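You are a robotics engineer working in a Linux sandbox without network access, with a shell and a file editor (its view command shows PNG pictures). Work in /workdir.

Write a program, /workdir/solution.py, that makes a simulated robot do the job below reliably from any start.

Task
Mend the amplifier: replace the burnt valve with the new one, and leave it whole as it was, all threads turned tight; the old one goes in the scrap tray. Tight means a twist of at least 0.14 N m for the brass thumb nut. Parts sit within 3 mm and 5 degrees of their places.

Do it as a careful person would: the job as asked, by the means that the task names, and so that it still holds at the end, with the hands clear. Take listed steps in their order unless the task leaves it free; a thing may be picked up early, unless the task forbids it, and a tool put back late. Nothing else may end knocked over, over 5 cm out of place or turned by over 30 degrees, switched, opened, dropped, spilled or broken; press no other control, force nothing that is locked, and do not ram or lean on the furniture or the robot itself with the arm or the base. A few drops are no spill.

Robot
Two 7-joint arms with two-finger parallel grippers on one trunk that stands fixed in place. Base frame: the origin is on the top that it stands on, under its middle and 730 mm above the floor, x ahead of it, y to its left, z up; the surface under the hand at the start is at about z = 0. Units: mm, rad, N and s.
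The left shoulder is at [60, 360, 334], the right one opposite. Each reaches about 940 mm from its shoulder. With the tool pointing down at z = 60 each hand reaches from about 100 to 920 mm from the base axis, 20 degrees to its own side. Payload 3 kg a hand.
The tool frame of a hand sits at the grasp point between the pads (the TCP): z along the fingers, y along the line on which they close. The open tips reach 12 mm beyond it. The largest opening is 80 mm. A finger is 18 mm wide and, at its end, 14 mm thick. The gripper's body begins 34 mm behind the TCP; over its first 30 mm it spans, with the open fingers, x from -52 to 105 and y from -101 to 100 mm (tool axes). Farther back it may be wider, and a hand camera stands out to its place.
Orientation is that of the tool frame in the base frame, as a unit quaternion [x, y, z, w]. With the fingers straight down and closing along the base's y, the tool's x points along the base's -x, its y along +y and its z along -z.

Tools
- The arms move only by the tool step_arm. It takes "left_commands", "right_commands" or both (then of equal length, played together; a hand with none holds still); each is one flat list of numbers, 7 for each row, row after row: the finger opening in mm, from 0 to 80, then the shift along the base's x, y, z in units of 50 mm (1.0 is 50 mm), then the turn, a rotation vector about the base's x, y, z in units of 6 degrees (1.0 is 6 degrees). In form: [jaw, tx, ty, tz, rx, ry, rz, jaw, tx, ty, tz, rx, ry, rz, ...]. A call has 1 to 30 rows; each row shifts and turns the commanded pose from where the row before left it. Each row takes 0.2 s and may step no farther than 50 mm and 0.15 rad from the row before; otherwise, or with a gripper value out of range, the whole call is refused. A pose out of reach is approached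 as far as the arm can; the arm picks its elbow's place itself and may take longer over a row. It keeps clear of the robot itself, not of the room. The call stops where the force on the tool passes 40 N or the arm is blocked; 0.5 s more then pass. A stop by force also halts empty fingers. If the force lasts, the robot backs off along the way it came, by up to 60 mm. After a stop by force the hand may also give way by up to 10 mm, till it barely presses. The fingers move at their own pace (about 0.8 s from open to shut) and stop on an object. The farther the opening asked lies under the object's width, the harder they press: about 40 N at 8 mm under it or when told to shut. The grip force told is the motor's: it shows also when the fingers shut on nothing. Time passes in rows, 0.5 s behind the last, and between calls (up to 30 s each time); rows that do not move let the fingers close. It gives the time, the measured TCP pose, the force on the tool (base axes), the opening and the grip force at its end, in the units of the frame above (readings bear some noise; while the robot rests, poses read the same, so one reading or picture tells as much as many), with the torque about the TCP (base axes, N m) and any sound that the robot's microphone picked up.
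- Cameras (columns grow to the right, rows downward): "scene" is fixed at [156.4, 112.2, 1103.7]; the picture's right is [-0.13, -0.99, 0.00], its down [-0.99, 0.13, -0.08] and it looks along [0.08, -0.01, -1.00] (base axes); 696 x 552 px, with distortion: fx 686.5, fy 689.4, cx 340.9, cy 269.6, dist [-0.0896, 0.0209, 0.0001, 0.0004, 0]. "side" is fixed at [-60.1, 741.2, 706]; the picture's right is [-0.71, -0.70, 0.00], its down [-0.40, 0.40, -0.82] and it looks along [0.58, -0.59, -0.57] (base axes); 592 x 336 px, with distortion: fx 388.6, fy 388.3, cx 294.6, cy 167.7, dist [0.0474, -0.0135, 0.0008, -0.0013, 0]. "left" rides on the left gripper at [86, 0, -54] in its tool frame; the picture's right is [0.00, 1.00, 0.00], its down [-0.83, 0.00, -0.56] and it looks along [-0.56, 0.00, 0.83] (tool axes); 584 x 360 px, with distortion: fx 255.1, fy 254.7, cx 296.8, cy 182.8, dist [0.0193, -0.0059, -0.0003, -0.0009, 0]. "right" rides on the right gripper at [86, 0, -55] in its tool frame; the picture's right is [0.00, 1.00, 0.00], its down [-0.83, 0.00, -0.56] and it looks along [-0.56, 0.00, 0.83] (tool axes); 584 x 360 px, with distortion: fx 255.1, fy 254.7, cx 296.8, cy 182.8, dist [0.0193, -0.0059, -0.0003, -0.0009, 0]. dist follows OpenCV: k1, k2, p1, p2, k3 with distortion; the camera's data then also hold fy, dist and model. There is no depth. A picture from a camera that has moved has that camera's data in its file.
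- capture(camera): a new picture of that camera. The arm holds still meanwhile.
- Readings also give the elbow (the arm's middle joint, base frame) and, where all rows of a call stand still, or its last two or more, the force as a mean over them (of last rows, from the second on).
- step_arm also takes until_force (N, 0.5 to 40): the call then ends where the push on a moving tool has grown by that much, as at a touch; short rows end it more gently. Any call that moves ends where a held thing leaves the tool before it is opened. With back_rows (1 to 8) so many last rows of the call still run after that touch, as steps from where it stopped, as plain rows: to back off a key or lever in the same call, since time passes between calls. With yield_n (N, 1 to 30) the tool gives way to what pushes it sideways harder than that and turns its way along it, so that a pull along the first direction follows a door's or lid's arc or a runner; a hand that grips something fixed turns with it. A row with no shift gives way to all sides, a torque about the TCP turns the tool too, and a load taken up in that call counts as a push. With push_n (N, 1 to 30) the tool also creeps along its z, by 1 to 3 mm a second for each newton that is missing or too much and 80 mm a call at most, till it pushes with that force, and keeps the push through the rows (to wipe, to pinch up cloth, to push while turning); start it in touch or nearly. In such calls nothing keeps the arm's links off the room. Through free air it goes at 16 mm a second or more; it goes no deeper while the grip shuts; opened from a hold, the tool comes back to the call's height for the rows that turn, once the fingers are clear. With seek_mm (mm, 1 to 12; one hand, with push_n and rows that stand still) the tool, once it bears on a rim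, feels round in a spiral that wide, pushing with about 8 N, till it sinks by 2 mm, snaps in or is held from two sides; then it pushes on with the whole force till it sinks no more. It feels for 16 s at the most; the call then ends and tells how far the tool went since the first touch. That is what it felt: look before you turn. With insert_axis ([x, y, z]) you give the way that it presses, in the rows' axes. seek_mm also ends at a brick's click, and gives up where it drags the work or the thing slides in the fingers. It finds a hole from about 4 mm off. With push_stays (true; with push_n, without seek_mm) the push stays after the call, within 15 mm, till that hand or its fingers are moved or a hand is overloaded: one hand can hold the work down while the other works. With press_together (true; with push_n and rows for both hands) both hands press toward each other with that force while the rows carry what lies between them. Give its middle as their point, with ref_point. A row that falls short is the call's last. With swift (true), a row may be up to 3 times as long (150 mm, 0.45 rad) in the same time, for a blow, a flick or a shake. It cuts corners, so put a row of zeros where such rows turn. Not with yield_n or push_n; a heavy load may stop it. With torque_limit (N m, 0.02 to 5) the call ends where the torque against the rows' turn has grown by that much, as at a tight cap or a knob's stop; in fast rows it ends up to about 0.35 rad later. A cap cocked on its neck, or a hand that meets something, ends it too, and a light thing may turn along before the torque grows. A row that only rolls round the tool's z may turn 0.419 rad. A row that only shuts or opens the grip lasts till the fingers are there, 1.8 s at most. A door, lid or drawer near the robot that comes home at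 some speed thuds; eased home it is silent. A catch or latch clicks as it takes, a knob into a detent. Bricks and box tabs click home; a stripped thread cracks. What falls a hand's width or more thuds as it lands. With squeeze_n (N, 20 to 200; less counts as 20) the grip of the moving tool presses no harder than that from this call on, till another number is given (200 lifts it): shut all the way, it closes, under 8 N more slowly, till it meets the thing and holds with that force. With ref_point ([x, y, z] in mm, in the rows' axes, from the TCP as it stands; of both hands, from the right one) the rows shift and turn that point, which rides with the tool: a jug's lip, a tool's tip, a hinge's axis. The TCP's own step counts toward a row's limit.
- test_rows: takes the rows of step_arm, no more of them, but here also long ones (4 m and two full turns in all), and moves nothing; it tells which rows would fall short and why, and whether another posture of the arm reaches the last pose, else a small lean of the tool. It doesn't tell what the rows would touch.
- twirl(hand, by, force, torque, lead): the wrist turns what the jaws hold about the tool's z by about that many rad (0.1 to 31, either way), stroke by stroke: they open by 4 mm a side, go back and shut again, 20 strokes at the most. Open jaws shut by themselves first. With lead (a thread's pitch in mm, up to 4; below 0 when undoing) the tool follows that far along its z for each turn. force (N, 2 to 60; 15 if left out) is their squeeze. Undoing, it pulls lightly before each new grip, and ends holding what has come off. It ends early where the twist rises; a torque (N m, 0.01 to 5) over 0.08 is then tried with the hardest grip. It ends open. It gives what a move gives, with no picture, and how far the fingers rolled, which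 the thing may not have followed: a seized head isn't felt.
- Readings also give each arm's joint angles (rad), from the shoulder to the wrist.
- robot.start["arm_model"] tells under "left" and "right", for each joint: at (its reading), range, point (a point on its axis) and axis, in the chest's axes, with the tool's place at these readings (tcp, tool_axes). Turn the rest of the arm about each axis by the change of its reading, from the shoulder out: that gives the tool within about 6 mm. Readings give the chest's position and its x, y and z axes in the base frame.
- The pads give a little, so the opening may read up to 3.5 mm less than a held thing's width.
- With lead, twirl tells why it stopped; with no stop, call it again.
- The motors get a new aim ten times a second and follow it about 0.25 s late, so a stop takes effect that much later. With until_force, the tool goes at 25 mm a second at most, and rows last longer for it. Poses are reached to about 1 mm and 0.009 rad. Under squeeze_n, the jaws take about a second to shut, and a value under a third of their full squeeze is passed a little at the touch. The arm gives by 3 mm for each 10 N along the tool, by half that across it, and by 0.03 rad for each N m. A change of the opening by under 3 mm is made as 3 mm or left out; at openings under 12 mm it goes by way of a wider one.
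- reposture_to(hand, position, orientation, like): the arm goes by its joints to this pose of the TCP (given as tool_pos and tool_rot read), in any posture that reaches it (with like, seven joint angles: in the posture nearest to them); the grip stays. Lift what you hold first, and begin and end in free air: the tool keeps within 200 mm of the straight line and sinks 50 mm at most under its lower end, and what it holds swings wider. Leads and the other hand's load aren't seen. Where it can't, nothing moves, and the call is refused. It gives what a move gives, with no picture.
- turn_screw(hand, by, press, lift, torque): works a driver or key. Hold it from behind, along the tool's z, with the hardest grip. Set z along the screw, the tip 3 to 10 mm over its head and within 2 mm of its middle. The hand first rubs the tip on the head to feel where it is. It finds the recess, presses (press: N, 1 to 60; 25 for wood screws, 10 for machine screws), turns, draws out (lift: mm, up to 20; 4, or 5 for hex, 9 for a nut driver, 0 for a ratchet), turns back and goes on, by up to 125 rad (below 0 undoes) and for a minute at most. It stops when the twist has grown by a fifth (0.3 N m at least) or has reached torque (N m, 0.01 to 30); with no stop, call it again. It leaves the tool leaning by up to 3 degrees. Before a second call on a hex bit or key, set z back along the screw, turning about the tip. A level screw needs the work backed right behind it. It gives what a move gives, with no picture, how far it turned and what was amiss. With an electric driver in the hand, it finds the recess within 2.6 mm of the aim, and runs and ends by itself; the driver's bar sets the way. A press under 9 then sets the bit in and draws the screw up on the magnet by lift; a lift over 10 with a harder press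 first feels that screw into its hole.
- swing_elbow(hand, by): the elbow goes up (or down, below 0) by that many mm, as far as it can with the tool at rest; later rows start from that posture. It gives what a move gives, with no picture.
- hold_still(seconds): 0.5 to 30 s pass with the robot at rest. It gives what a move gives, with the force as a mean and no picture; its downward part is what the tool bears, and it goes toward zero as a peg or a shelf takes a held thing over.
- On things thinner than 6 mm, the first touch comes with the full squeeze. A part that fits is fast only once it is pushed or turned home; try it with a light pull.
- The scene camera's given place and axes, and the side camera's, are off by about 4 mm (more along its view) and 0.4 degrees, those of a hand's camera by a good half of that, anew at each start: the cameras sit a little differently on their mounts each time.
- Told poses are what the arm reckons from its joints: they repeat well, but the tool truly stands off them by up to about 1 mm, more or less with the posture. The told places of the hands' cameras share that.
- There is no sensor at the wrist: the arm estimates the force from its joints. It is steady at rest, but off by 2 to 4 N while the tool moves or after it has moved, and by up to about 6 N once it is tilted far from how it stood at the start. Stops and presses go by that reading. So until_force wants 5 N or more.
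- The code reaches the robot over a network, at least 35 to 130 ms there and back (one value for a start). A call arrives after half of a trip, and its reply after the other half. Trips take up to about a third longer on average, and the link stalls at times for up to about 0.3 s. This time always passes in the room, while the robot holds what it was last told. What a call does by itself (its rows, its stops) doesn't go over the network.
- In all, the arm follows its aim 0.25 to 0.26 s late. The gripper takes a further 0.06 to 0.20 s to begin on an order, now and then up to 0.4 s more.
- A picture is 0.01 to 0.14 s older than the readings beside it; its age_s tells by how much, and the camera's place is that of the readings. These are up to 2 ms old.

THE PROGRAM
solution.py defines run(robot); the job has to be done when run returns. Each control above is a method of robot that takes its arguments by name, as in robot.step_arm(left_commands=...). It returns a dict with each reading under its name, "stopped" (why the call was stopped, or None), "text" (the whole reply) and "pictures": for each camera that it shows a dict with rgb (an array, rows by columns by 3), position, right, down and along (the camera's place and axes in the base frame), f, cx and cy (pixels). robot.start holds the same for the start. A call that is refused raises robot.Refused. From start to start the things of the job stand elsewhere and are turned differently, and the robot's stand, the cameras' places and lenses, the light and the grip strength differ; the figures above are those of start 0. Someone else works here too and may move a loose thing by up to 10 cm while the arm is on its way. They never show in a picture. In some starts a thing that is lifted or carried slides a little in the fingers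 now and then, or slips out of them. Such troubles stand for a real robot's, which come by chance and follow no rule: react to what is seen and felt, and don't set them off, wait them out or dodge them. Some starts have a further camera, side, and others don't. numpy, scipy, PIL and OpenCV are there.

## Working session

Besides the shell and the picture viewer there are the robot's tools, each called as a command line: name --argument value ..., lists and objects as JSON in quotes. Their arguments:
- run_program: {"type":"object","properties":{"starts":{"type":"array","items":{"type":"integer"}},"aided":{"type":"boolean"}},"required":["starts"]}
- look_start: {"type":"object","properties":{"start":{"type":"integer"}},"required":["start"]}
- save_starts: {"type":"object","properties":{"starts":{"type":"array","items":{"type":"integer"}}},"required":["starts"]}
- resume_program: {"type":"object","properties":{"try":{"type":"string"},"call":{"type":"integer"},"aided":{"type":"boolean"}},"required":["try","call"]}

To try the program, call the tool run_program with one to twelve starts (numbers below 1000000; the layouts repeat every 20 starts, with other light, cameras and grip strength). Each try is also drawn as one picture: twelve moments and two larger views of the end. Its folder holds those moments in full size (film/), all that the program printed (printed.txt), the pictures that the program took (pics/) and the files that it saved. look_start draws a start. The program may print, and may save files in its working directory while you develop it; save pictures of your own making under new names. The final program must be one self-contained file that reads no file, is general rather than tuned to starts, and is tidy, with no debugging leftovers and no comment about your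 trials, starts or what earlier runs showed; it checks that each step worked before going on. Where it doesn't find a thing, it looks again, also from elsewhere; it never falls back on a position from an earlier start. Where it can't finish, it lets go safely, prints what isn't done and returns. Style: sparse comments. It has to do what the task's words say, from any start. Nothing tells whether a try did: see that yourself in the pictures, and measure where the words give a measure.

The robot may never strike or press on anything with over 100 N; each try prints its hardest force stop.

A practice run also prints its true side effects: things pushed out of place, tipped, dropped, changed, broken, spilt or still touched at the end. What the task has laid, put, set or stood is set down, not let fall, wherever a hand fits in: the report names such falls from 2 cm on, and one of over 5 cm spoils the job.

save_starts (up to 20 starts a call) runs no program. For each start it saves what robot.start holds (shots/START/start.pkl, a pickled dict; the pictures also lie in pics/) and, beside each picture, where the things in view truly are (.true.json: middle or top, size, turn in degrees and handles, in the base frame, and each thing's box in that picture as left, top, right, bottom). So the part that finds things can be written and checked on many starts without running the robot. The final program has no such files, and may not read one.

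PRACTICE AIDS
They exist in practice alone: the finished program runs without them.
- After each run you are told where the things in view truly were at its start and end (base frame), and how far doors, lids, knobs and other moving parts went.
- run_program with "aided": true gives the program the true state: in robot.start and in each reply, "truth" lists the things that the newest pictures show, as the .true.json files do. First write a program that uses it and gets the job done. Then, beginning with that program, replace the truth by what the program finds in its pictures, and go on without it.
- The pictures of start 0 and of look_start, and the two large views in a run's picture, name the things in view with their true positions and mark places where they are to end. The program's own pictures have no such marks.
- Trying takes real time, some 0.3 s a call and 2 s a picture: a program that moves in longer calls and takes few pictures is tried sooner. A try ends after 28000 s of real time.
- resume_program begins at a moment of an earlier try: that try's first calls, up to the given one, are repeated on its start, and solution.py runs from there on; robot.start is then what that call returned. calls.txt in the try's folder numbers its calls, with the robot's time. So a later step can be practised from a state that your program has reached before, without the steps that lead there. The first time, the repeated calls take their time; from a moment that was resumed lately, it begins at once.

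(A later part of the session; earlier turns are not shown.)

```bash
cd /workdir; cat src/d_plan.py src/e_arm.py
```

```text
def block_of(x, y, z, step=9.0):
    spans = [np.linspace(low, high, int(np.ceil((high - low) / step)) + 1) for low, high in (x, y, z)]
    return np.stack(np.meshgrid(*spans), -1).reshape(-1, 3)


def hand_shape(jaw):
    """Points on the fingers, and on the rest of the hand and the wrist, in tool axes."""
    fingers = np.array([(x, side * (jaw / 2 + y), z) for x in (-9, 9) for side in (1, -1)
                        for y, z in ((0, 12), (14, 12), (0, 0), (16, 0), (18, -10), (25, -22), (33, -34))])
    rest = [block_of((-32, 32), (-101, 101), (-34, -34)), block_of((-32, 32), (-101, 101), (-100, -50), 18),
            block_of((-52, -52), (-48, 48), (-100, -45)), block_of((32, 105), (-16, 16), (-46, -46)),
            block_of((105, 105), (-16, 16), (-78, -46))]
    return fingers, np.concatenate(rest + [ring(62, z, 16)[:, 0] for z in range(-250, -100, 30)])


def gaps(solids, points):
    return np.min([np.maximum(beyond(pose, box, points), points[..., 2] - top) for pose, box, top in solids], 0)


def clearance(solids, points):
    return gaps(solids, points).min() if solids else np.inf


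def hand_room(solids, p, axes, jaw):
    fingers, rest = (p + points @ axes.T for points in hand_shape(jaw))
    return min(clearance(solids, np.r_[fingers, rest]), fingers[:, 2].min() - MAT_Z + 3, rest[:, 2].min() - MAT_Z)


def cheapest(choices, cost, count):
    costs = np.array([cost(choice) for choice in choices])
    return [(costs[k], choices[k]) for k in np.argsort(costs)[:count] if np.isfinite(costs[k])]


class Rod:
    """A round part: the middle of its axis, the bearing and the rise of its top end, and the opening that suits it."""

    def __init__(self, middle, yaw, rise, jaw):
        self.middle, self.frame, self.jaw = middle, rz(yaw) @ ry(-rise), jaw

    def grasp(self, flip, lean, along, depth, roll=0):
        axes = self.frame @ turn(X, roll) @ pointing(flip, lean)
        return self.middle + along * self.frame[:, 0] - depth * axes[:, 2], axes

    def is_near(self, other):
        return apart(self.middle, other.middle) < 45 and np.allclose(self.frame, other.frame, atol=0.6)

    def fits_palm(self, p, axes):
        ends = np.concatenate([ring(self.jaw / 2 - 7, z, 12)[:, 0] for z in (-38, 38)])[:, ::-1]
        return ((self.middle + ends @ self.frame.T - p) @ axes[:, 2]).min() > -32


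def lying_valve(pose):
    return Rod(at(pose, VALVE_Z), pose[2], 0, 44)


def standing_shield(pose, jaw=48):
    return Rod(at(pose, MAT_Z + 38), pose[2], 90, jaw)


# Grasps of a rod: (flip, lean toward its top end, place along it, distance of the TCP from its axis, roll about it).
ROLLS = (0, 12, -12, 22, -22)
UPRIGHTING, FROM_ABOVE = (0, 45, 9.5, 5, 0), (0, 90, 24, 0, 0)
RAISING = list(itertools.product((0,), (45, 60), (17, 24), (5, 9), ROLLS))
CARRYING = list(itertools.product((0, 180), (0, 20, -20, 38, -38), (8, 17, -18), (5, 9, 12.5), ROLLS))
EXTRICATING = list(itertools.product((0, 180), (0, 20, -20, 38, -38), (8, -8, 18, -18, 28, -28), (5, 9, 12.5, 16), ROLLS))
def between(start, poses, step, swing):
    """The way from start through these poses, cut into steps."""
    way, (p0, axes0) = [], start
    for p, axes in poses:
        spin = Rotation.from_matrix(axes @ axes0.T).as_rotvec()
        count = int(np.ceil(max(np.linalg.norm(p - p0) / step, np.degrees(np.linalg.norm(spin)) / swing, 1e-6)))
        way += [(p0 + (p - p0) * k / count, Rotation.from_rotvec(spin * k / count).as_matrix() @ axes0)
                for k in range(1, count + 1)]
        p0, axes0 = p, axes
    return way


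class Arm:
    """One arm. aim and aim_axes are the pose that it was last told, held the width of what it carries."""

    def __init__(self, robot, side, readings):
        self.robot, self.side, self.readings = robot, side, readings
        self.shoulder = np.array([60, 360 if side == "left" else -360, 0])
        self.offset, self.balance = np.zeros(3), np.ones(3)
        self.jaw, self.held, self.snapped = 80.0, None, False
        self.sync()

    def read(self, name):
        return np.array(self.readings[f"{self.side}_{name}"], float)

    @property
    def tcp(self):
        return self.read("tool_pos")

    @property
    def axes(self):
        return Rotation.from_quat(self.read("tool_rot")).as_matrix()

    @property
    def opening(self):
        return float(self.read("opening"))

    @property
    def pose(self):
        return self.aim, self.aim_axes

    def sync(self, share=1.0):
        if share == 1:
            self.aim, self.aim_axes = self.tcp, self.axes
        else:
            error = Rotation.from_matrix(self.axes @ self.aim_axes.T).as_rotvec()
            self.aim = self.aim + share * (self.tcp - self.aim)
            self.aim_axes = Rotation.from_rotvec(share * error).as_matrix() @ self.aim_axes

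    def call(self, name, **arguments):
        try:
            reply = getattr(self.robot, name)(**arguments)
        except self.robot.Refused as refusal:
            raise Trouble(f"{name} was refused: {refusal}")
        self.readings.update(reply)
        return reply

    def view(self):
        picture = self.call("capture", camera=self.side)["pictures"][self.side]
        return View(picture, self.tcp, self.axes, self.opening, self.offset, self.balance)

    def rows(self, poses):
        rows, (p0, axes0) = [], self.pose
        for p, axes in poses:
            spin = Rotation.from_matrix(axes @ axes0.T).as_rotvec(degrees=True)
            rows += [self.jaw, *(p - p0) / 50, *spin / 6]
            p0, axes0 = p, axes
        return {f"{self.side}_commands": [float(v) for v in rows]}

    def heading(self, p, axes):
        """The hand's yaw, counted the way that the wrist can turn."""
        outward = bearing(p - self.shoulder)
        return outward + wrap(bearing(axes[:, 1]) - 90 - outward)

    def route(self, start, end, height):
        """The corners of a way up to this height, across and down."""
        (p0, axes0), (p1, axes1) = start, end
        up, down = at(p0, max(p0[2], height)), at(p1, max(p1[2], height))
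        yaws = self.heading(p0, axes0), self.heading(p1, axes1)
        halfway = [((up + down) / 2, pointing(np.mean(yaws)))] if np.ptp(yaws) > 120 else []
        return [(up, axes0)] * int(up[2] > p0[2] + 2) + halfway + [(down, axes1)] + [end] * int(down[2] > p1[2])

    def reaches(self, corners):
        try:
            return "every row is in reach" in self.robot.test_rows(**self.rows(between(self.pose, corners, 90, 45)))["text"]
        except self.robot.Refused:
            return False

    def follow(self, way, **options):
        """Runs the rows. Returns whether a stop that was asked for ended them."""
        for first in range(0, len(way), 30):
            part = [self.pose] + way[first:first + 30]
            reply = self.call("step_arm", **self.rows(part[1:]), **options)
            self.aim, self.aim_axes = part[-1][0].copy(), part[-1][1]
            stop = reply["stopped"] or ""
            short = "out of reach" in reply["text"]
            for sound in re.findall("snap|pop", reply["text"].partition("heard:")[2].split("\n")[0]):
                self.snapped = sound == "snap"
            touched = "row's line" in stop
            if touched:
                row = min(int(stop.partition("row ")[2].split()[0].strip(":")), len(part) - 1)
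                start, along = part[row - 1][0], part[row][0] - part[row - 1][0]
                self.aim = start + along * ((self.tcp - start) @ along) / max(along @ along, 1e-9)
                self.aim_axes = part[row][1] if np.allclose(part[row][1], part[row - 1][1], atol=0.01) else self.axes
            elif stop or short or "push_n" in options:
                self.sync()
            if self.held and ("left the tool" in stop or self.opening < self.held - 6):
                self.held = None
                raise Trouble("a part slipped out of the hand")
            if short:
                self.call("step_arm", **self.rows(between(self.pose, part[:1], 45, 8)[:30]))
                self.sync()
                raise Trouble(f"the {self.side} arm can't reach")
            if touched or "torque grew" in stop or stop and "push_n" in options:
                return True
            if stop:
                raise Knock(f"the {self.side} arm was stopped")
        return False

    def move(self, p=None, axes=None, step=40.0, swing=7.5, **options):
        pose = (self.aim if p is None else np.array(p, float), self.aim_axes if axes is None else axes)
        return self.follow(between(self.pose, [pose], step, swing), **options)

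    def shift(self, by, **options):
        return self.move(self.aim + by, **options)

    def rest(self, rows=1, **options):
        return self.follow([self.pose] * rows, **options)

    def fly(self, p, axes, step=40.0):
        """A move through free air, after which the readings tell how far the aim has drifted."""
        self.move(p, axes, step)
        self.sync(0.35)

    def travel(self, p, axes, jaw=None, height=CLEAR_Z):
        """Goes up to this height, sets the jaws there, and goes across and down."""
        step = 30 if self.held else 45
        if self.aim[2] < height - 2:
            self.fly(at(self.aim, height), self.aim_axes, step)
        if jaw and not self.held:
            self.jaw = float(jaw)
        for corner in self.route(self.pose, (np.array(p, float), axes), height):
            self.fly(*corner, step)

    def look_down(self, eye, yaw=0, jaw=80, target=None):
        """A picture from this place, straight down or of the target."""
        axes = pointing(yaw, CAMERA_LEAN)
        if target is not None:
            axes = Rotation.from_rotvec(np.cross(unit(target - eye), Z)).as_matrix() @ axes
        self.travel(eye - axes @ CAMERA, axes, jaw)
        return self.view()

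    def approach(self, p, axes):
        touched = self.move(p, axes, step=8, until_force=9)
        check(not touched or np.linalg.norm(self.tcp - p) < 4.5, "something was in the way of the fingers")

    def touch(self, z, above=24, below=6):
        """Goes down till the tool or its load bears, at about this height. Returns the height."""
        if self.aim[2] > z + above:
            self.move(at(self.aim, z + above), step=25)
        for _ in range(5):
            if not self.move(at(self.aim, z - below), step=5, until_force=5.5) or self.tcp[2] < z + 2:
                break
            height = self.tcp[2]
            self.shift(-1.5 * Z)
            if self.tcp[2] > height - 0.8:
                self.shift(1.5 * Z)
                break
        return self.tcp[2]

    def seek(self, force, width):
        self.rest(3, push_n=force, seek_mm=width, insert_axis=[0, 0, -1])
        return self.tcp[2]

    def press_home(self, force, entered):
        """Feels for the seat of the held part till the TCP is under the height entered, and pushes till it snaps in."""
        self.rest(4, push_n=10)
        if not self.snapped and self.tcp[2] > entered:
            self.seek(10, 4)
        if not self.snapped and self.tcp[2] < entered:
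            for share in (0.6, 0.8, 1):
                if not self.snapped:
                    self.rest(4, push_n=share * force)
            if not self.snapped:
                self.shift(-1.5 * Z)
        return self.snapped

    def open(self, jaw):
        self.held, self.jaw = None, float(jaw)
        self.rest()

    def grip(self, force):
        self.jaw = 0.0
        self.rest(squeeze_n=force)
        return self.opening

    def take(self, force, width):
        """Grips, and tells whether a thing of this width is between the fingers."""
        if abs(self.grip(force) - width) < 3:
            self.held, self.snapped = self.opening, False
        return self.held is not None

    def wound(self, limit):
        return abs(self.read("joint angles")[2]) > limit

    def unwind(self):
        """Goes to a roomy place and brings the elbow back over the arm's line there."""
        self.travel(at(self.shoulder + 420 * X, 400), DOWN, 80)
        if self.wound(0.2):
            self.call("reposture_to", hand=self.side, position=self.aim.tolist(), like=[0, -0.3, 0, 2.3, 0, 1.1, 0],
                      orientation=Rotation.from_matrix(self.aim_axes).as_quat().tolist())
            self.sync()
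```

```bash
cd /workdir; sed -n 1,360p src/f_job.py
```

```text
class Job:
    def __init__(self, robot):
        readings = dict(robot.start)
        self.left, self.right = Arm(robot, "left", readings), Arm(robot, "right", readings)
        self.arm, self.parked = self.left, []
        self.amp = self.tray = self.block = self.ground = self.leaflet = self.wall = None
        self.cage = self.shield = self.valve = None
        self.nuts, self.studs, self.seats, self.set_aside = {}, {}, {}, {}
        self.put_down, self.carries = None, []
        self.asides = itertools.cycle([0 * X, 0 * X, 40 * Y, 40 * Y, -40 * X, -40 * X])

    def park(self, arm):
        if arm not in self.parked:
            arm.unwind()
            if self.amp is not None:
                arm.fly((350, self.amp[1] + 540, 440) if arm is self.left else (380, -520, 440), DOWN)
            self.parked.append(arm)

    def use(self, arm):
        self.park(self.right if arm is self.left else self.left)
        self.arm = arm
        if arm in self.parked:
            self.parked.remove(arm)
        return arm

    # Finding things

    def survey(self):
        views = []
        for arm, y in ((self.left, 330), (self.right, -120)):
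            self.arm, fits = arm, []
            for yaw in (0, 15, -15):
                view = arm.look_down(np.array([400, y, 470]), yaw, 50)
                fits.append(camera_offset(view))
                if fits[-1][1] > 0.8:
                    break
            arm.offset = arm.offset + max(fits, key=lambda fit: fit[1])[0]
            arm.balance = arm.balance * white_balance(arm.view())
            views.append(arm.look_down(np.array([400, y, 470]) + next(self.asides)))
        self.ground = ground = Ground(views)
        self.amp = need(ground.amplifier(), "the amplifier")
        self.tray = need(ground.tray(), "the scrap tray")
        self.block = need(ground.block(), "the wooden block")
        self.leaflet, self.wall = ground.leaflet(self.amp), ground.far_edge()

    def roomy(self, eye):
        """The nearest place for the camera at which the wrist is clear of the trunk and the wall."""
        return np.array([np.clip(eye[0], 320, self.wall - 235), *eye[1:]])

    def look_at_amplifier(self, arm, caged):
        for shift, height in ((0, 430), (-30, 380), (20, 480)):
            view = arm.look_down(place(self.amp, (40 + shift, shift, height)), self.amp[2])
            pose = fit_chassis(view, self.amp, caged)
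            if pose is None:
                pose = Ground([view]).amplifier()
                pose = None if pose is None else fit_chassis(view, pose, caged)
            if pose is not None:
                break
        self.amp = need(pose, "the amplifier")
        return view

    def solids(self):
        """What stands on the mat while the amplifier is open, as (pose, box, top)."""
        solids = [(self.amp, box, top) for box, top in FITTINGS + [(CHASSIS, CHASSIS_Z), ((-12, 44, 112, 144), NUT_TOP)]]
        solids += [(self.block, BLOCK, BLOCK_Z - 1), (self.tray, TRAY, TRAY_Z), (self.wall * X, WALL, 2000)] + self.leaflet
        return solids + [solid for part in self.set_aside.values() for solid in part]

    def free_spot(self, box, near, yaw):
        """The pose nearest to near at which such a box stands on the bare mat."""
        ground = self.ground
        spots = ground.points[ground.fitting(ground.mat & (gaps(self.solids(), ground.points) > 0), box, yaw, 11)]
        check(len(spots), "the mat has no free place")
        return at(spots[np.argmin(np.linalg.norm(spots - at(near, 0), axis=1))], yaw)

    # The thumb nuts. end is 1 for the left one, which the right arm works, and -1 for the right one.

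    def over_nut(self, end, swing=35):
        return pointing(self.amp[2] + 180 - end * (90 - swing), 36)

    def look_at_end(self, end):
        """Looks at this end of the chassis. Returns the arm, its view and the pose of the amplifier in it."""
        arm = self.use(self.right if end > 0 else self.left)
        for _ in range(2):
            arm.travel(place(self.amp, (0, end * STUD_Y, 230)), self.over_nut(end), 32)
            view = arm.view()
            pose = fit_chassis(view, self.amp, True)
            if pose is not None:
                return arm, view, pose
            self.look_at_amplifier(arm, True)
        raise Trouble("the amplifier wasn't found")

    def close_in_on_nut(self, arm, end, nut):
        """Brings the open fingers around the nut whose top is at about this place. Returns its true place."""
        for height, reach in ((45, 8), (22, 5)):
            arm.fly(nut + height * Z, self.over_nut(end))
            nut = need(find_nut(arm.view(), nut, reach), "the nut")
        arm.fly(nut + 20 * Z, self.over_nut(end))
        arm.approach(nut + 3.5 * Z, self.over_nut(end))
        return nut

    def feel_nut(self, arm, end, nut):
        """The height of the TCP with the shut fingertips on the nut."""
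        axes = self.over_nut(end)
        tips = at(nut - axes @ (-9, 0, 12), nut[2] + 15)
        arm.move(at(arm.aim, tips[2] + 10), axes)
        arm.jaw = 0.0
        arm.move(tips + 10 * Z)
        arm.rest(2, squeeze_n=25)
        arm.touch(tips[2], above=8)
        arm.shift(-0.7 * Z)
        height = arm.tcp[2]
        arm.move(tips + 10 * Z)
        arm.open(32)
        arm.fly(at(nut, tips[2] + 10), axes)
        return height

    def grip_nut(self, arm, p, force):
        """Grips the nut on its stud. That draws the hand over its middle, and p is corrected by as much."""
        before, across = arm.tcp, arm.axes[:, 1]
        check(abs(arm.grip(force) - NUT_WIDTH) < 3, "the fingers missed the nut")
        p += 0.8 * across * ((arm.tcp - before) @ across)

    def stroke(self, arm, end, p, sense, **options):
        """Turns the nut by the little that the cage leaves room for; sense 1 undoes it."""
        first, last = (20, 50) if sense * end > 0 else (50, 20)
        arm.move(p, self.over_nut(end, first))
        self.grip_nut(arm, p, 60 if sense > 0 else 40)
        stopped = arm.move(p, self.over_nut(end, last), swing=4, **options)
        arm.open(32)
        return stopped

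    def spin(self, arm, end, p, sense, cycles):
        """Spins a loose nut by wiping it with each finger in turn."""
        axes = self.over_nut(end, 25)
        across, middle = axes[:, 1], p - 2 * unit(axes[:, 2] * [1, 1, 0])
        along = sense * np.cross(Z, across)
        arm.move(p, axes)
        arm.open(24)
        cycle = [middle + 7 * a * along + 3.7 * b * across for a, b in ((-1, -1), (1, -1), (1, 1), (-1, 1))]
        arm.follow([(corner, axes) for corner in [middle - 7 * along] + cycle * cycles + [middle - 7 * along, p]])

    def comes_up(self, arm, p):
        self.grip_nut(arm, p, 25)
        height = arm.tcp[2]
        arm.shift(3 * Z)
        free = arm.tcp[2] - height > 2
        if not free:
            arm.shift(-3 * Z)
        return free

    def lay_nut_down(self, arm, end):
        spot = place(self.amp, (31.5, end * 131, NUT_TOP - 3))
        arm.move(at(arm.aim, 102), step=10)
        arm.move(at(spot, 102), self.over_nut(end), step=15)
        arm.touch(CHASSIS_Z + NUT_GRIP)
        self.nuts[end] = spot
        arm.open(28)
        arm.shift(40 * Z)

    def take_off_nut(self, end):
        arm, view, amp = self.look_at_end(end)
        self.put_down = lambda arm: self.lay_nut_down(arm, end)
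        nut = find_nut(view, place(amp, (0, end * STUD_Y, NUT_TOP)), 5)
        if nut is None and end in self.nuts:
            return
        nut = self.close_in_on_nut(arm, end, need(nut, "the nut"))
        p = nut + 3.5 * Z
        if end not in self.seats:
            self.studs[end] = (nut - at(amp, 0)) @ rz(amp[2])
            self.seats[end] = self.feel_nut(arm, end, nut)
            arm.approach(p, self.over_nut(end))
        for batch in range(16):
            for _ in range(2 * (batch % 8 == 0)):
                self.stroke(arm, end, p, 1)
            self.spin(arm, end, p, 1, 6)
            p[2] = min(p[2] + 0.9, NUT_TOP + 7.5)
            if batch > 2 and self.comes_up(arm, p):
                self.nuts[end], arm.held = nut, arm.opening
                return self.lay_nut_down(arm, end)
            arm.open(32)
        raise Trouble("the nut doesn't come off")

    def put_on_nut(self, end):
        arm, view, amp = self.look_at_end(end)
        self.put_down = lambda arm: self.lay_nut_down(arm, end)
        stud = place(amp, self.studs[end])
        if find_nut(view, stud + 3 * Z, 3) is None:
            arm.jaw = 28.0
            nut = need(find_nut(view, self.nuts[end], 40), "the nut")
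            self.nuts[end] = self.close_in_on_nut(arm, end, nut)
            check(arm.take(25, NUT_WIDTH), "the fingers missed the nut")
            self.start_nut(arm, end, stud)
        else:
            self.close_in_on_nut(arm, end, stud + 3 * Z)
        self.run_nut_down(arm, end, stud)

    def start_nut(self, arm, end, stud):
        hang = arm.tcp[2] - self.nuts[end][2]
        arm.move(at(arm.aim, 102), step=10)
        for _ in range(3):
            arm.fly(at(stud, 102), self.over_nut(end))
            nut = need(find_nut(arm.view(), arm.tcp - hang * Z, 6), "the nut")
            arm.move(at(arm.tcp + stud - nut, 100), self.over_nut(end))
            if arm.touch(82 + hang, above=11) < 85 + hang or arm.seek(4, 3) < 85 + hang:
                break
        else:
            raise Trouble("the nut doesn't go on its stud")
        p = at(stud, 84.5)
        for _ in range(5):
            arm.held = None
            arm.move(at(arm.aim, arm.tcp[2] - 1.5), self.over_nut(end, 35 - 15 * end), swing=4)
            if not self.comes_up(arm, p):
                return arm.open(32)
            arm.shift(-3 * Z)
            arm.open(32)
            arm.move(at(stud, 86), self.over_nut(end, 35 + 15 * end))
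            arm.grip(25)
        raise Trouble("the nut's thread doesn't catch")

    def tighten(self, arm, end, p):
        """Tells whether the nut has borne the twist that was asked in three strokes."""
        borne = 0
        for _ in range(10):
            borne += self.stroke(arm, end, p, -1, torque_limit=TIGHT)
            if borne == 3:
                return True
        return False

    def run_nut_down(self, arm, end, stud):
        p, rise = at(stud, NUT_TOP + 3.5), 5.0
        self.grip_nut(arm, p, 25)
        arm.open(32)
        for _ in range(6):
            for _ in range(int(rise) + 2):
                self.spin(arm, end, p + np.clip(rise - 1, 0, 4) * Z, -1, 6)
                rise -= 0.9
            arm.open(32)
            for _ in range(2):
                self.stroke(arm, end, p, -1)
            rise = self.feel_nut(arm, end, at(p, NUT_TOP)) - self.seats[end]
            arm.approach(p, self.over_nut(end))
            if rise < 0.9 and self.tighten(arm, end, p):
                break
        else:
            raise Trouble("the nut doesn't get tight")
        arm.move(axes=self.over_nut(end))
        arm.shift(40 * Z)

    # The cage

    def set_cage_down(self, arm):
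        axes = pointing(self.cage[2] - 90)
        arm.move(at(arm.aim, CLEAR_Z), step=15)
        arm.fly((self.cage[0], self.amp[1] - 40, CLEAR_Z), axes, step=25)
        arm.fly(at(self.cage, MAT_Z + CAGE_GRIP + 40), axes, step=25)
        arm.touch(MAT_Z + CAGE_GRIP)
        arm.open(40)
        self.set_aside["cage"] = [(self.cage, CAGE_BODY[0], PARKED_CAGE_Z),
                                  (self.cage, HANDLE, CAGE_GRIP + 14), (self.cage, CAGE_FOOT, MAT_Z + 3)]
        arm.shift(50 * Z)

    def take_off_cage(self):
        if "cage" in self.set_aside:
            return
        arm = self.use(self.left)
        self.look_at_amplifier(arm, True)
        self.cage = self.free_spot(CAGE_FOOT, (245, -165), self.amp[2])
        axes = pointing(self.amp[2] - 90)
        for aside in (0, -12, 12):
            handle = place(self.amp, (aside, 0, CHASSIS_Z + CAGE_GRIP))
            arm.travel(handle + 48 * Z, axes, 48, 0 if aside else CLEAR_Z)
            if arm.touch(handle[2], above=48, below=0) > handle[2] + 3:
                arm.shift(4 * Z)
            if arm.aim[2] < handle[2] + 27 and arm.take(60, 12):
                break
            arm.open(48)
            arm.move(handle + 48 * Z)
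        else:
            raise Trouble("the fingers missed the cage")
        arm.move(at(self.amp, arm.aim[2]), step=4, until_force=8)
        check(not arm.shift(20 * Z, step=5, until_force=16), "the cage doesn't come off")
        self.put_down = self.set_cage_down
        self.set_cage_down(arm)

    def close_in_on_cage(self, arm):
        for height in (150, 50):
            above = place(self.cage, (0, height / 4, MAT_Z + CAGE_GRIP + height))
            arm.travel(above, pointing(self.cage[2] - 90), 60, 0 if height < 100 else CLEAR_Z)
            seen = fit_cage(arm.view(), self.cage)
            if seen is None:
                view = arm.look_down(self.roomy(at(self.cage, 440) + next(self.asides)), target=at(self.cage, 100))
                self.cage = need(find_cage(view, self.cage, 150), "the cage")
                raise Trouble("the cage has moved")
            if apart(seen, self.cage) > 6 or abs(seen[2] - self.cage[2]) > 3:
                self.cage = seen

    def put_on_cage(self):
        arm = self.use(self.left)
        self.look_at_amplifier(arm, False)
        self.close_in_on_cage(arm)
        handle, axes = at(self.cage, MAT_Z + CAGE_GRIP), pointing(self.cage[2] - 90)
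        arm.jaw = 40.0
        arm.fly(handle + 25 * Z, axes)
        arm.approach(handle, axes)
        check(arm.take(60, 12), "the fingers missed the cage")
        self.put_down = self.set_cage_down
        seat, axes = at(self.amp, CHASSIS_Z + CAGE_GRIP), pointing(self.amp[2] - 90)
        arm.move(handle + 40 * Z, step=15)
        arm.fly((handle[0], self.amp[1] - 40, CLEAR_Z), axes, step=25)
        arm.fly(at(seat, CLEAR_Z), axes, step=25)
        check(not arm.move(seat + 28 * Z, axes, step=10, until_force=10), "the cage doesn't go over the valves")
        for along, twist in ((0, 0), (0, 0.8), (0, -0.8), (5, 0), (-5, 0), (0, 1.6), (0, -1.6)):
            arm.move(place(self.amp, (0, along, seat[2] + 28)), rz(twist) @ axes, step=8)
            height = arm.touch(seat[2], above=28)
            if height < seat[2] + 7 or arm.seek(5, 4) < height - 9:
                arm.open(40)
                return arm.shift(50 * Z)
        raise Trouble("the cage doesn't go on its studs")

    # The shield and the burnt valve

    def reach_into_socket(self, arm, jaw, z):
        self.look_at_amplifier(arm, False)
        p, axes = place(self.amp, (0, SOCKET_Y, z)), pointing(self.amp[2] + 90)
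        arm.travel(at(p, 158), axes, jaw)
        arm.approach(p, axes)

    def set_shield_down(self, arm):
        arm.move(at(arm.aim, CARRY_Z), step=20)
        arm.travel(at(self.shield, MAT_Z + SHIELD_GRIP + 30), pointing(self.shield[2]), height=CARRY_Z)
        arm.touch(MAT_Z + SHIELD_GRIP)
        arm.open(56)
        arm.shift(50 * Z)

    def take_off_shield(self):
        arm = self.use(self.right)
        self.put_down = self.set_shield_down
        if self.shield is None:
            self.shield = self.free_spot(SHIELD, place(self.amp, (48, -185, 0)), self.amp[2] + 90)
            self.set_aside["shield"] = [(self.shield, SHIELD, MAT_Z + 76)]
        self.reach_into_socket(arm, 56, CHASSIS_Z + SHIELD_GRIP)
        if not arm.take(30, 39.5):
            check(arm.opening < 33, "the fingers missed the shield")
            return arm.open(56)
        arm.shift(15 * Z, step=5)
        self.set_shield_down(arm)

    def look_for_shield(self, arm):
        """The shield as a rod if it has fallen, None if it stands. Its top end is the one farther from self.shield."""
        span, middle = np.arange(-150, 151, 10), at(self.shield, 40)
        if arm.wound(0.4):
            arm.unwind()
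        for reach in (1, 0.3):
            eye = self.roomy(at(middle, 330 + 60 * reach) + 30 * X + next(self.asides))
            views = [arm.look_down(eye + side * Y, target=middle) for side in (-70, 70)]
            tops = [find_shield(view, at(middle, MAT_Z + 76), 120 * reach) for view in views]
            if all(top is not None for top in tops) and apart(*tops) < 3:
                self.shield = at(tops[0], 0)
                return None
            x, y, yaw, rise = need(find_can(views, middle + reach * grid(span, span), self.solids()), "the shield")
```

```bash
cd /workdir; sed -n 361,700p src/f_job.py; cat dbg.py
```

```text
            middle = can_middle(x, y, rise)
        backward = (rise if abs(rise) > 25 else (middle - self.shield) @ rz(yaw)[:, 0]) < 0
        return Rod(middle, yaw + 180, -rise, 48) if backward else Rod(middle, yaw, rise, 48)

    def stand_shield_up(self, arm):
        """Finds the shield anew. If it has fallen, stands it up, or first lays it where that can be done."""
        points = self.ground.points[::14, ::14].reshape(-1, 3)
        spots = [at(p, yaw) for p in points if apart(p, self.tray) < 220 for yaw in range(0, 360, 45) if self.has_room(at(p, yaw))]
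        standing = [(apart(spot, self.tray) / 100, standing_shield(spot, 54)) for spot in spots
                    if self.strain(arm, standing_shield(at(spot, self.amp[2] + 90), 70), FROM_ABOVE) < 8]
        lying = cheapest([Rod(at(spot, MAT_Z + 20), spot[2], 0, 54) for spot in spots],
                         lambda rod: self.strain(arm, rod, RAISING[0]), 60)
        for _ in range(4):
            shield = self.look_for_shield(self.use(arm))
            if shield is None:
                return
            plan = self.plan_carry(shield, RAISING, standing, 110) or self.plan_carry(shield, EXTRICATING, lying, 110)
            carrier, grasp, end = need(plan, "a way to take the shield")
            p, axes = shield.grasp(*grasp)
            self.use(carrier).travel(p + 50 * Z, axes, shield.jaw)
            carrier.approach(p, axes)
            self.put_down = lambda arm: self.put_back(arm, p, axes)
            check(carrier.take(30, 39.5), "the fingers missed the shield")
            carrier.shift(110 * Z, step=15)
            self.set_rod_down(carrier, *end.grasp(*grasp[:4]))
            self.shield = at(end.middle - 38 * end.frame[:, 0], 0)

    def take_shield(self, arm):
        poses = [at(self.shield, self.amp[2] + 90 + aside) for aside in range(-180, 180, 15)]
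        ways = cheapest(poses, lambda pose: self.strain(arm, standing_shield(pose, 56), FROM_ABOVE)
                        + abs(pose[2] - self.amp[2] - 90) / 45, 1)
        check(ways, "there's no room to take the shield")
        self.shield = ways[0][1]
        axes = pointing(self.shield[2])
        for height in (110, 40):
            top = at(self.shield, MAT_Z + 76)
            arm.travel(top + height * Z, axes, 56, 0 if height < 100 else CLEAR_Z)
            seen = need(find_shield(arm.view(), top, 10), "the shield")
            check(apart(seen, top) < 12, "the shield has moved")
            if apart(seen, top) > 4:
                self.shield = at(seen, self.shield[2])
        arm.fly(at(self.shield, MAT_Z + 96), axes)
        arm.approach(at(self.shield, MAT_Z + SHIELD_GRIP), axes)
        check(arm.take(30, 39.5), "the fingers missed the shield")

    def put_on_shield(self):
        arm, axes = self.use(self.right), pointing(self.amp[2] + 90)
        if not self.set_aside.pop("shield", None):
            self.stand_shield_up(arm)
        self.look_at_amplifier(arm, False)
        self.take_shield(arm)
        self.put_down = self.set_shield_down
        seat = place(self.amp, (0, SOCKET_Y, CHASSIS_Z + SHIELD_GRIP))
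        arm.travel(at(seat, 220), axes, height=CARRY_Z)
        for _ in range(3):
            check(arm.touch(seat[2], above=100) < seat[2] + 35, "the shield doesn't go over the valve")
            if arm.press_home(18, seat[2] + 4):
                arm.open(56)
                return arm.shift(50 * Z)
            arm.move(at(seat, arm.aim[2] + 12), axes)
        raise Trouble("the shield doesn't snap home")

    def scrap_burnt_valve(self):
        arm = self.use(self.right)
        self.reach_into_socket(arm, 44, 114)
        if arm.take(30, 27):
            self.put_down = self.lay_in_tray
            arm.shift(20 * Z, step=3)
            self.lay_in_tray(arm)
        else:
            arm.open(44)
        view = arm.look_down(self.roomy(at(self.tray, 340) + next(self.asides)))
        self.tray = need(Ground([view]).tray(), "the scrap tray")
        check(holds_valve(view, self.tray), "the burnt valve isn't in the scrap tray")

    def lay_in_tray(self, arm):
        axes, load = pointing(-70, 58), block_of((-19, 19), (-19, 19), (-20, 68), 90)
        for _ in range(4):
            arm.travel(at(self.tray, 225) + 130 * rz(-70)[:, 0], pointing(-70, CAMERA_LEAN), height=CARRY_Z)
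            self.tray = need(Ground([arm.view().hide(load)]).tray(), "the scrap tray")
            p = at(self.tray, 55) + 14 * rz(-70)[:, 0]
            arm.fly(p + 110 * Z, axes, step=30)
            arm.fly(p + 45 * Z, axes, step=20)
            if shows_tray(arm.view().hide(load), self.tray):
                arm.touch(p[2], above=30, below=12)
                arm.open(50)
                return arm.shift(60 * Z)
        raise Trouble("the scrap tray wasn't found")

    # The new valve

    def look_for_valve(self, arm):
        if arm.wound(0.6):
            arm.unwind()
        for eye in ((400, 200, 470), (330, 100, 430), (450, 300, 470), (350, -100, 470)):
            view = arm.look_down(np.array(eye) + self.amp[1] * Y)
            self.valve = find_valve(view, view.eye, 400, self.tray)
            if self.valve is not None:
                break
        need(self.valve, "the new valve")
        view = arm.look_down(self.roomy(at(self.valve, 300)))
        self.valve = need(find_valve(view, self.valve, 120, self.tray), "the new valve")

    def strain(self, arm, rod, grasp):
        """How awkward this grasp of the rod is; inf where there's no room for it."""
        p, axes = rod.grasp(*grasp)
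        lean, roll = np.abs(np.degrees(np.arcsin(np.clip(axes[2, :2], -1, 1))))
        along, depth = grasp[2:4]
        own, other = (apart(p - 210 * axes[:, 2], arm.shoulder * [1, side, 1]) for side in (1, -1))
        turned = abs(arm.heading(p, axes) - bearing(p - arm.shoulder))
        if not (270 < own < 795 and other > 255 and turned < 150 and rod.fits_palm(p, axes)):
            return np.inf
        room = hand_room(self.solids(), p, axes, rod.jaw)
        cramped = max(0, 335 - own) / 10 + max(0, own - 740) / 30 + max(0, 300 - other) / 15 + 3 * max(0, 4 - room)
        return lean / 20 + roll / 8 + abs(along) / 8 + (depth - 5) ** 2 / 10 + cramped + turned / 150 if room > 0 else np.inf

    def can_upright(self, valve):
        forearm = place(valve, [(100, -85, 235)])
        return (abs(wrap(valve[2] + 10)) < 65 and clearance(self.leaflet, forearm) > 58
                and self.strain(self.left, lying_valve(valve), UPRIGHTING) < 6)

    def has_room(self, spot):
        outline = place(spot, block_of((-52, 52), (-32, 32), (MAT_Z, MAT_Z)))
        return clearance(self.solids(), outline) > 0 and self.ground.covers(outline)

    def good_spots(self):
        """Poses around the block in which the valve can be stood up, even if it rolls a little, as (cost, rod)."""
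        points, best = grid(np.arange(-130, 60, 20), np.arange(-30, 150, 20)).reshape(-1, 3), place(self.block, (10, 95, 0))
        spots = [at(p, yaw) for p in place(self.block, points) for yaw in (0, -30, 30, -60)]
        return [(apart(spot, best) / 80 + abs(spot[2]) / 40, lying_valve(spot)) for spot in spots
                if self.has_room(spot) and all(self.can_upright(spot + error) for error in ((5, -7, -5), (-5, -7, 5)))]

    def plan_carry(self, rod, grasps, ends, lift=0):
        """An arm, its grasp of the rod, and to which of the ends, given as (cost, rod), it can carry that; or None."""
        self.park(self.left)
        self.park(self.right)

        def grasp_cost(way):
            arm, grasp = way
            return self.strain(arm, rod, grasp) + 1.5 * sum(old[:2] == (arm, grasp[0]) for old in self.carries)

        def end_cost(arm, grasp, cost, end):
            return cost + self.strain(arm, end, grasp[:4]) / 2 + sum(old[2].is_near(end) for old in self.carries)

        plans = [(first + second, arm, grasp, end)
                 for first, (arm, grasp) in cheapest(list(itertools.product((self.left, self.right), grasps)), grasp_cost, 40)
                 for second, (_, end) in cheapest(ends, lambda end: end_cost(arm, grasp, *end), 21)[::5]]
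        for _, arm, grasp, end in sorted(plans, key=lambda plan: plan[0]):
            start, (p, axes) = rod.grasp(*grasp), end.grasp(*grasp[:4])
            lifted = start[0] + lift * Z, start[1]
            if arm.reaches(arm.route(arm.pose, start, CLEAR_Z) + [lifted] + self.low_route(arm, lifted, (p - 10 * Z, axes))):
                self.carries.append((arm, grasp[0], end))
                return arm, grasp, end
        return None

    def low_route(self, arm, start, end):
        """The lowest route on which a lying valve and the hand pass everything."""
        solids = self.solids()
        for height in range(70, 220, 20):
            corners = arm.route(start, end, height)
            if all(hand_room(solids, p, axes, 27) > 12 and clearance(solids, ring(55, -30, 16)[:, 0] + p) > 0
                   for p, axes in between(start, corners, 20, 10) if p[2] > height - 1):
                break
        return corners

    def set_rod_down(self, arm, p, axes):
        for corner in self.low_route(arm, arm.pose, (p + 24 * Z, axes)):
            arm.fly(*corner, step=30)
        arm.touch(p[2])
        arm.open(arm.opening + 17)
        arm.shift(60 * Z)

    def put_back(self, arm, p, axes):
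        arm.move(at(arm.aim, max(arm.aim[2], 125)), step=15)
        self.set_rod_down(arm, p, axes)

    def grasp_valve(self, arm, grasp):
        for height in (100, 35):
            p, axes = lying_valve(self.valve).grasp(*grasp)
            arm.travel(p + height * Z, axes, 44, 0 if height < 100 else CLEAR_Z)
            view = arm.view()
            seen = find_valve(view, self.valve, 10)
            if seen is None or apart(seen, self.valve) > 10 or abs(wrap(seen[2] - self.valve[2])) > 14:
                check(shows_valve(view, self.valve), "the new valve has moved")
            elif grasp == UPRIGHTING or arm is self.right:
                self.valve = seen
        pose = lying_valve(self.valve).grasp(*grasp)
        arm.approach(*pose)
        self.put_down = lambda arm: self.put_back(arm, *pose)
        check(arm.take(30, 26.5 if grasp[2] > 0 else 29.5), "the fingers missed the new valve")

    def check_upright(self, arm):
        foot = arm.tcp + 10 * rz(-75)[:, 0] - 41.5 * Z
        seen = find_base(arm.view(), foot, X, Z)
        check(seen is not None and np.linalg.norm(seen - foot) < 7, "the new valve has slid in the fingers")

    def stand_valve_up(self, arm):
        view = arm.look_down(at(self.block, 300))
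        hole = need(find_hole(view, at(self.block, BLOCK_Z)), "the block's hole")
        self.block = at(hole, self.block[2])
        for _ in range(3):
            self.look_for_valve(self.use(self.left))
            if self.can_upright(self.valve):
                break
            plan = self.plan_carry(lying_valve(self.valve), CARRYING, self.good_spots())
            carrier, grasp, end = need(plan, "a way to take the new valve")
            self.grasp_valve(self.use(carrier), grasp)
            self.set_rod_down(carrier, *end.grasp(*grasp[:4]))
        else:
            raise Trouble("the new valve doesn't lie well")
        if arm.wound(0.2):
            arm.unwind()
        self.grasp_valve(arm, UPRIGHTING)
        arm.shift(70 * Z, step=15)
        axes = pointing(-75, -47)
        p = at(hole, 64.3) - 3.5 * rz(-75)[:, 0]
        arm.fly(at(hole, 125), pointing(-35), step=30)
        arm.fly(at(p, 115), axes)
        self.check_upright(arm)
        check(arm.touch(p[2], above=35, below=8) < p[2] + 6 or arm.seek(5, 6) < p[2] + 6, "the new valve doesn't go into the block")
        self.check_upright(arm)
        arm.open(50)
        arm.shift(-50 * axes[:, 2])
        arm.shift(60 * Z)

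    def look_at_block(self, arm, yaw, height=0):
        """Whether the valve stands in the block, and the bearing of its stripe if that shows from this side."""
        foot = at(self.block, BLOCK_Z)
        arm.travel(at(foot, 125) - 20 * rz(yaw)[:, 0], pointing(yaw), 60, height)
        view = arm.view()
        seen = find_base(view, foot, X)
        return seen is not None, find_stripe(view, foot if seen is None else seen)

    def look_for_stripe(self, arm):
        misses = 0
        for yaw in (0, -70, -140, 70, 140, -35, -105, 35, 105):
            stands, stripe = self.look_at_block(arm, yaw, 0 if yaw else CLEAR_Z)
            misses = 0 if stands else misses + 1
            check(misses < 3, "the new valve doesn't stand in the block")
            if stripe is not None and abs(wrap(stripe - 180 - yaw)) > 25:
                _, stripe = self.look_at_block(arm, np.clip(wrap(stripe - 180), -145, 145))
            if stripe is not None:
                return stripe
        raise Trouble("the new valve's stripe wasn't found")

    def plug_valve_in(self, arm):
        if arm.wound(0.6):
            arm.unwind()
        self.look_at_amplifier(arm, False)
        stripe = self.look_for_stripe(arm)
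        yaw = min((wrap(stripe - 180 + aside) for aside in (-40, 40)), key=abs)
        arm.travel(at(self.block, 115), pointing(yaw), 44, 0)
        arm.approach(at(self.block, BLOCK_Z + VALVE_GRIP), pointing(yaw))
        self.put_down = lambda arm: self.stand_in_block(arm, yaw)
        check(arm.take(45, 26.5), "the fingers missed the new valve")
        arm.shift(25 * Z, step=8)
        socket = place(self.amp, (0, SOCKET_Y, 64))
        arm.travel(at(socket, 190), pointing(wrap(yaw + self.amp[2] + 180 - stripe)), height=CARRY_Z - 20)
        for _ in range(3):
            view = arm.view()
            seen = find_socket(view, socket)
            foot = need(find_base(view, arm.tcp - VALVE_GRIP * Z, Z), "the new valve")
            error = wrap(self.amp[2] + 180 - need(find_stripe(view, foot), "the new valve's stripe"))
            error -= np.clip(error, -4, 4) / 2
            p = (socket if seen is None else seen) - rz(error) @ (foot - arm.tcp)
            arm.fly(at(p, 165), rz(error) @ arm.axes)
            arm.touch(114, above=40)
            if arm.press_home(30, 123.5):
                arm.open(40)
                return arm.shift(60 * Z)
            arm.shift(20 * Z, step=4)
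            arm.fly(at(socket, 190), arm.aim_axes)
        raise Trouble("the new valve doesn't go into its socket")

    def fit_new_valve(self):
        arm = self.use(self.left)
        if self.valve is None or not self.look_at_block(arm, 0, CLEAR_Z)[0]:
            self.stand_valve_up(arm)
        self.plug_valve_in(arm)

    def stand_in_block(self, arm, yaw):
        arm.travel(at(self.block, BLOCK_Z + VALVE_GRIP + 45), pointing(yaw), height=CARRY_Z - 20)
        arm.touch(BLOCK_Z + VALVE_GRIP, above=45)
        arm.seek(5, 4)
        arm.open(44)
        arm.shift(60 * Z)

    # The order of work

    def recover(self):
        """Sets down what the hand holds, and draws the hand back."""
        arm = self.arm
        if arm.held and self.put_down:
            with contextlib.suppress(Trouble):
                return self.put_down(arm)
        with contextlib.suppress(Trouble):
            if arm.held:
                arm.touch(MAT_Z + 20, above=500)
            arm.open(np.clip(arm.opening + 8, 32, 80))
            arm.shift(60 * Z)

    def steps(self):
        return [("look over the bench", self.survey),
                ("take off the left nut", lambda: self.take_off_nut(1)),
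                ("take off the right nut", lambda: self.take_off_nut(-1)),
                ("take off the cage", self.take_off_cage),
                ("take off the shield", self.take_off_shield),
                ("put the burnt valve in the scrap tray", self.scrap_burnt_valve),
                ("plug the new valve in", self.fit_new_valve),
                ("put on the shield", self.put_on_shield),
                ("put on the cage", self.put_on_cage),
                ("screw on the right nut", lambda: self.put_on_nut(-1)),
                ("screw on the left nut", lambda: self.put_on_nut(1))]

    def attempt(self, step):
        """Tries the step till it works. Returns the last fault if it doesn't."""
        patience = 8
        while patience > 0:
            self.put_down = None
            try:
                step()
                return None
            except Trouble as trouble:
                fault = trouble
                patience -= 3 if isinstance(trouble, Knock) else 1
                self.recover()
        return fault


def run(robot):
    job = Job(robot)
    steps = job.steps()
    for index, (_, step) in enumerate(steps):
        fault = job.attempt(step)
        if fault:
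            print(f"Stopped because {fault}. Not done:", "; ".join(name for name, _ in steps[index:]))
            break
    for arm in (job.arm, job.left, job.right):
        with contextlib.suppress(Trouble):
            job.park(arm)


# ---- development hooks ----
import pickle as _pk, sys as _sys
np.set_printoptions(precision=2, suppress=True, linewidth=220)
_LOG = []
def log(*a):
    if not _LOG: _LOG.append(open('log.txt', 'w'))
    print(*a, file=_LOG[0], flush=True)
def _where(skip=2):
    f, names = _sys._getframe(skip), []
    while f:
        n = f.f_code.co_name
        if n == 'run': break
        if not n.startswith(('_', '<')) and n not in ('follow', 'move', 'rest', 'shift', 'view', 'call'): names.append(n)
        f = f.f_back
    return names[::-1]
_N = [0]
_call = Arm.call
def _logged_call(self, name, **kw):
    reply = _call(self, name, **kw); _N[0] += 1
    w = _where()
    if name == 'capture':
        p = reply['pictures'][self.side]
        fn = 'p%04d_%s_%s' % (_N[0], self.side[0], w[-1] if w else 'run')
        _pk.dump({**p, 'tcp': self.tcp, 'R': self.axes, 'opening': self.opening, 'offset': self.offset, 'balance': self.balance, 'truth': reply.get('truth'), 'where': w}, open(fn + '.pkl', 'wb'))
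        log(_N[0], 'PIC', fn)
    else:
        extra = [l[:110] for l in reply['text'].split('\n') if not l.startswith(('left joints', 'right joints', 'left_', 'right_', 'chest', 'time_s', 'head pan', 'stops so'))]
        opts = {k: v for k, v in kw.items() if not k.endswith('commands') and name == 'step_arm'}
        log(_N[0], '%.1f' % reply['time_s'], self.side[0], '/'.join(w[-3:]), name if name != 'step_arm' else '', opts or '', 'at', self.tcp, 'F', self.read('force'), 'T', self.read('torque'), 'op', self.opening, self.read('grip_force'), 'j', self.read('joint angles'), extra or '')
    return reply
Arm.call = _logged_call
def now(readings, name): return [t for t in readings.get('truth') or [] if t['name'] == name and 'centre' in t]
def _fmt(x):
    if isinstance(x, (np.ndarray, float, np.floating)): return str(np.round(x, 2))
    if isinstance(x, tuple): return '(' + ', '.join(_fmt(y) for y in x) + ')'
    return str(x)[:60]
def _wrap(name, holder=None):
    f = globals()[name] if holder is None else getattr(holder, name)
    def g(*a, **k):
        r = f(*a, **k)
        log('   =', name, _fmt(r), '<-', [_fmt(x) for x in a if isinstance(x, np.ndarray) and x.size < 5])
        return r
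    if holder is None: globals()[name] = g
    else: setattr(holder, name, g)
for _n in ('camera_offset', 'white_balance', 'fit_chassis', 'find_nut', 'find_valve', 'find_cage', 'fit_cage', 'find_shield', 'find_hole', 'find_can', 'find_socket', 'find_stripe', 'find_base', 'shows_tray', 'shows_valve', 'holds_valve'): _wrap(_n)
for _n in ('amplifier', 'tray', 'block', 'leaflet'): _wrap(_n, Ground)
for _n in ('touch', 'seek', 'reaches'): _wrap(_n, Arm)
if 'Job' in globals():
    for _n in ('feel_nut', 'free_spot', 'plan_carry', 'comes_up'): _wrap(_n, Job)
    _tinit = Trouble.__init__
    def _ti(self, *a):
        _tinit(self, *a); log('!!! TROUBLE', a, _where()); print('!', _N[0], _where()[1:3], str(a[0])[:80])
    Trouble.__init__ = _ti
    _view = Arm.view
    _last = {}
    def _v(self):
        v = _view(self)
        out = []
        for t in self.readings.get('truth') or []:
            if 'centre' not in t: continue
            k = t['name'] + ('' if 'nut' not in t['name'] else 'L' if t['centre'][1] > _last.get('amplifier chassis', [[0, 75]])[0][1] else 'R')
            s = (t['centre'], t['yaw'], t['tilt'])
            if _last.get(k) != s: out.append((k,) + s); _last[k] = s
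        if out: log('   TRUTH', out)
        return v
    Arm.view = _v
    _spin = Job.spin
    def _sp(self, arm, *a):
        _spin(self, arm, *a)
        if 'truth' in self.left.robot.start and _PEEK: arm.view()
    Job.spin = _sp
    _stroke = Job.stroke
    def _st(self, arm, *a, **k):
        r = _stroke(self, arm, *a, **k); log('   = stroke', int(r))
        if 'truth' in self.left.robot.start and _PEEK: arm.view()
        return r
    Job.stroke = _st
_PEEK = True
_PEEK = False
if 'Job' in globals():
    _reaches2 = Arm.reaches
    def _r2(self, *a, **k):
        _N[0] += 1
        return _reaches2(self, *a, **k)
    Arm.reaches = _r2
    _attempt = Job.attempt
    _STEP = [0]
    def _dump(job):
        d = {k: v for k, v in job.__dict__.items() if not isinstance(v, Arm) and k not in ('parked', 'ground', 'robot', 'put_down', 'asides', 'carries')}
        arms = {a.side: {k: v for k, v in a.__dict__.items() if k not in ('robot', 'readings')} for a in (job.left, job.right)}
        g = None if job.ground is None else {k: v for k, v in job.ground.__dict__.items() if k != 'views'}
        _pk.dump((d, arms, g, job.arm.side, [a.side for a in job.parked], _N[0]), open('state%02d.pkl' % _STEP[0], 'wb'))
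        log('STATE', _STEP[0], 'call', _N[0])
    def _restore(job, path):
        d, arms, g, side, parked, n = _pk.load(open(path, 'rb'))
        job.__dict__.update(d)
        if 'set_aside' not in d:
            if job.cage is not None: job.set_aside['cage'] = [(job.cage, CAGE_BODY[0], 104), (job.cage, HANDLE, 125), (job.cage, CAGE_FOOT, 13)]
            if job.shield is not None: job.set_aside['shield'] = [(job.shield, SHIELD, 86)]
        for s, a in arms.items(): getattr(job, s).__dict__.update(a)
        if g is not None:
            job.ground = Ground.__new__(Ground); job.ground.__dict__.update(g); job.wall = job.ground.far_edge()
        job.arm, job.parked, _N[0] = getattr(job, side), [getattr(job, s) for s in parked], n
    def _at(self, step):
        _dump(self); _STEP[0] += 1
        return _attempt(self, step)
    Job.attempt = _at
    def _resume(path, first, last=99):
        init, steps = Job.__init__, Job.steps
        def i2(self, robot):
            init(self, robot); _restore(self, path); _STEP[0] = first
        Job.__init__ = i2
        Job.steps = lambda self: steps(self)[first:last]
```

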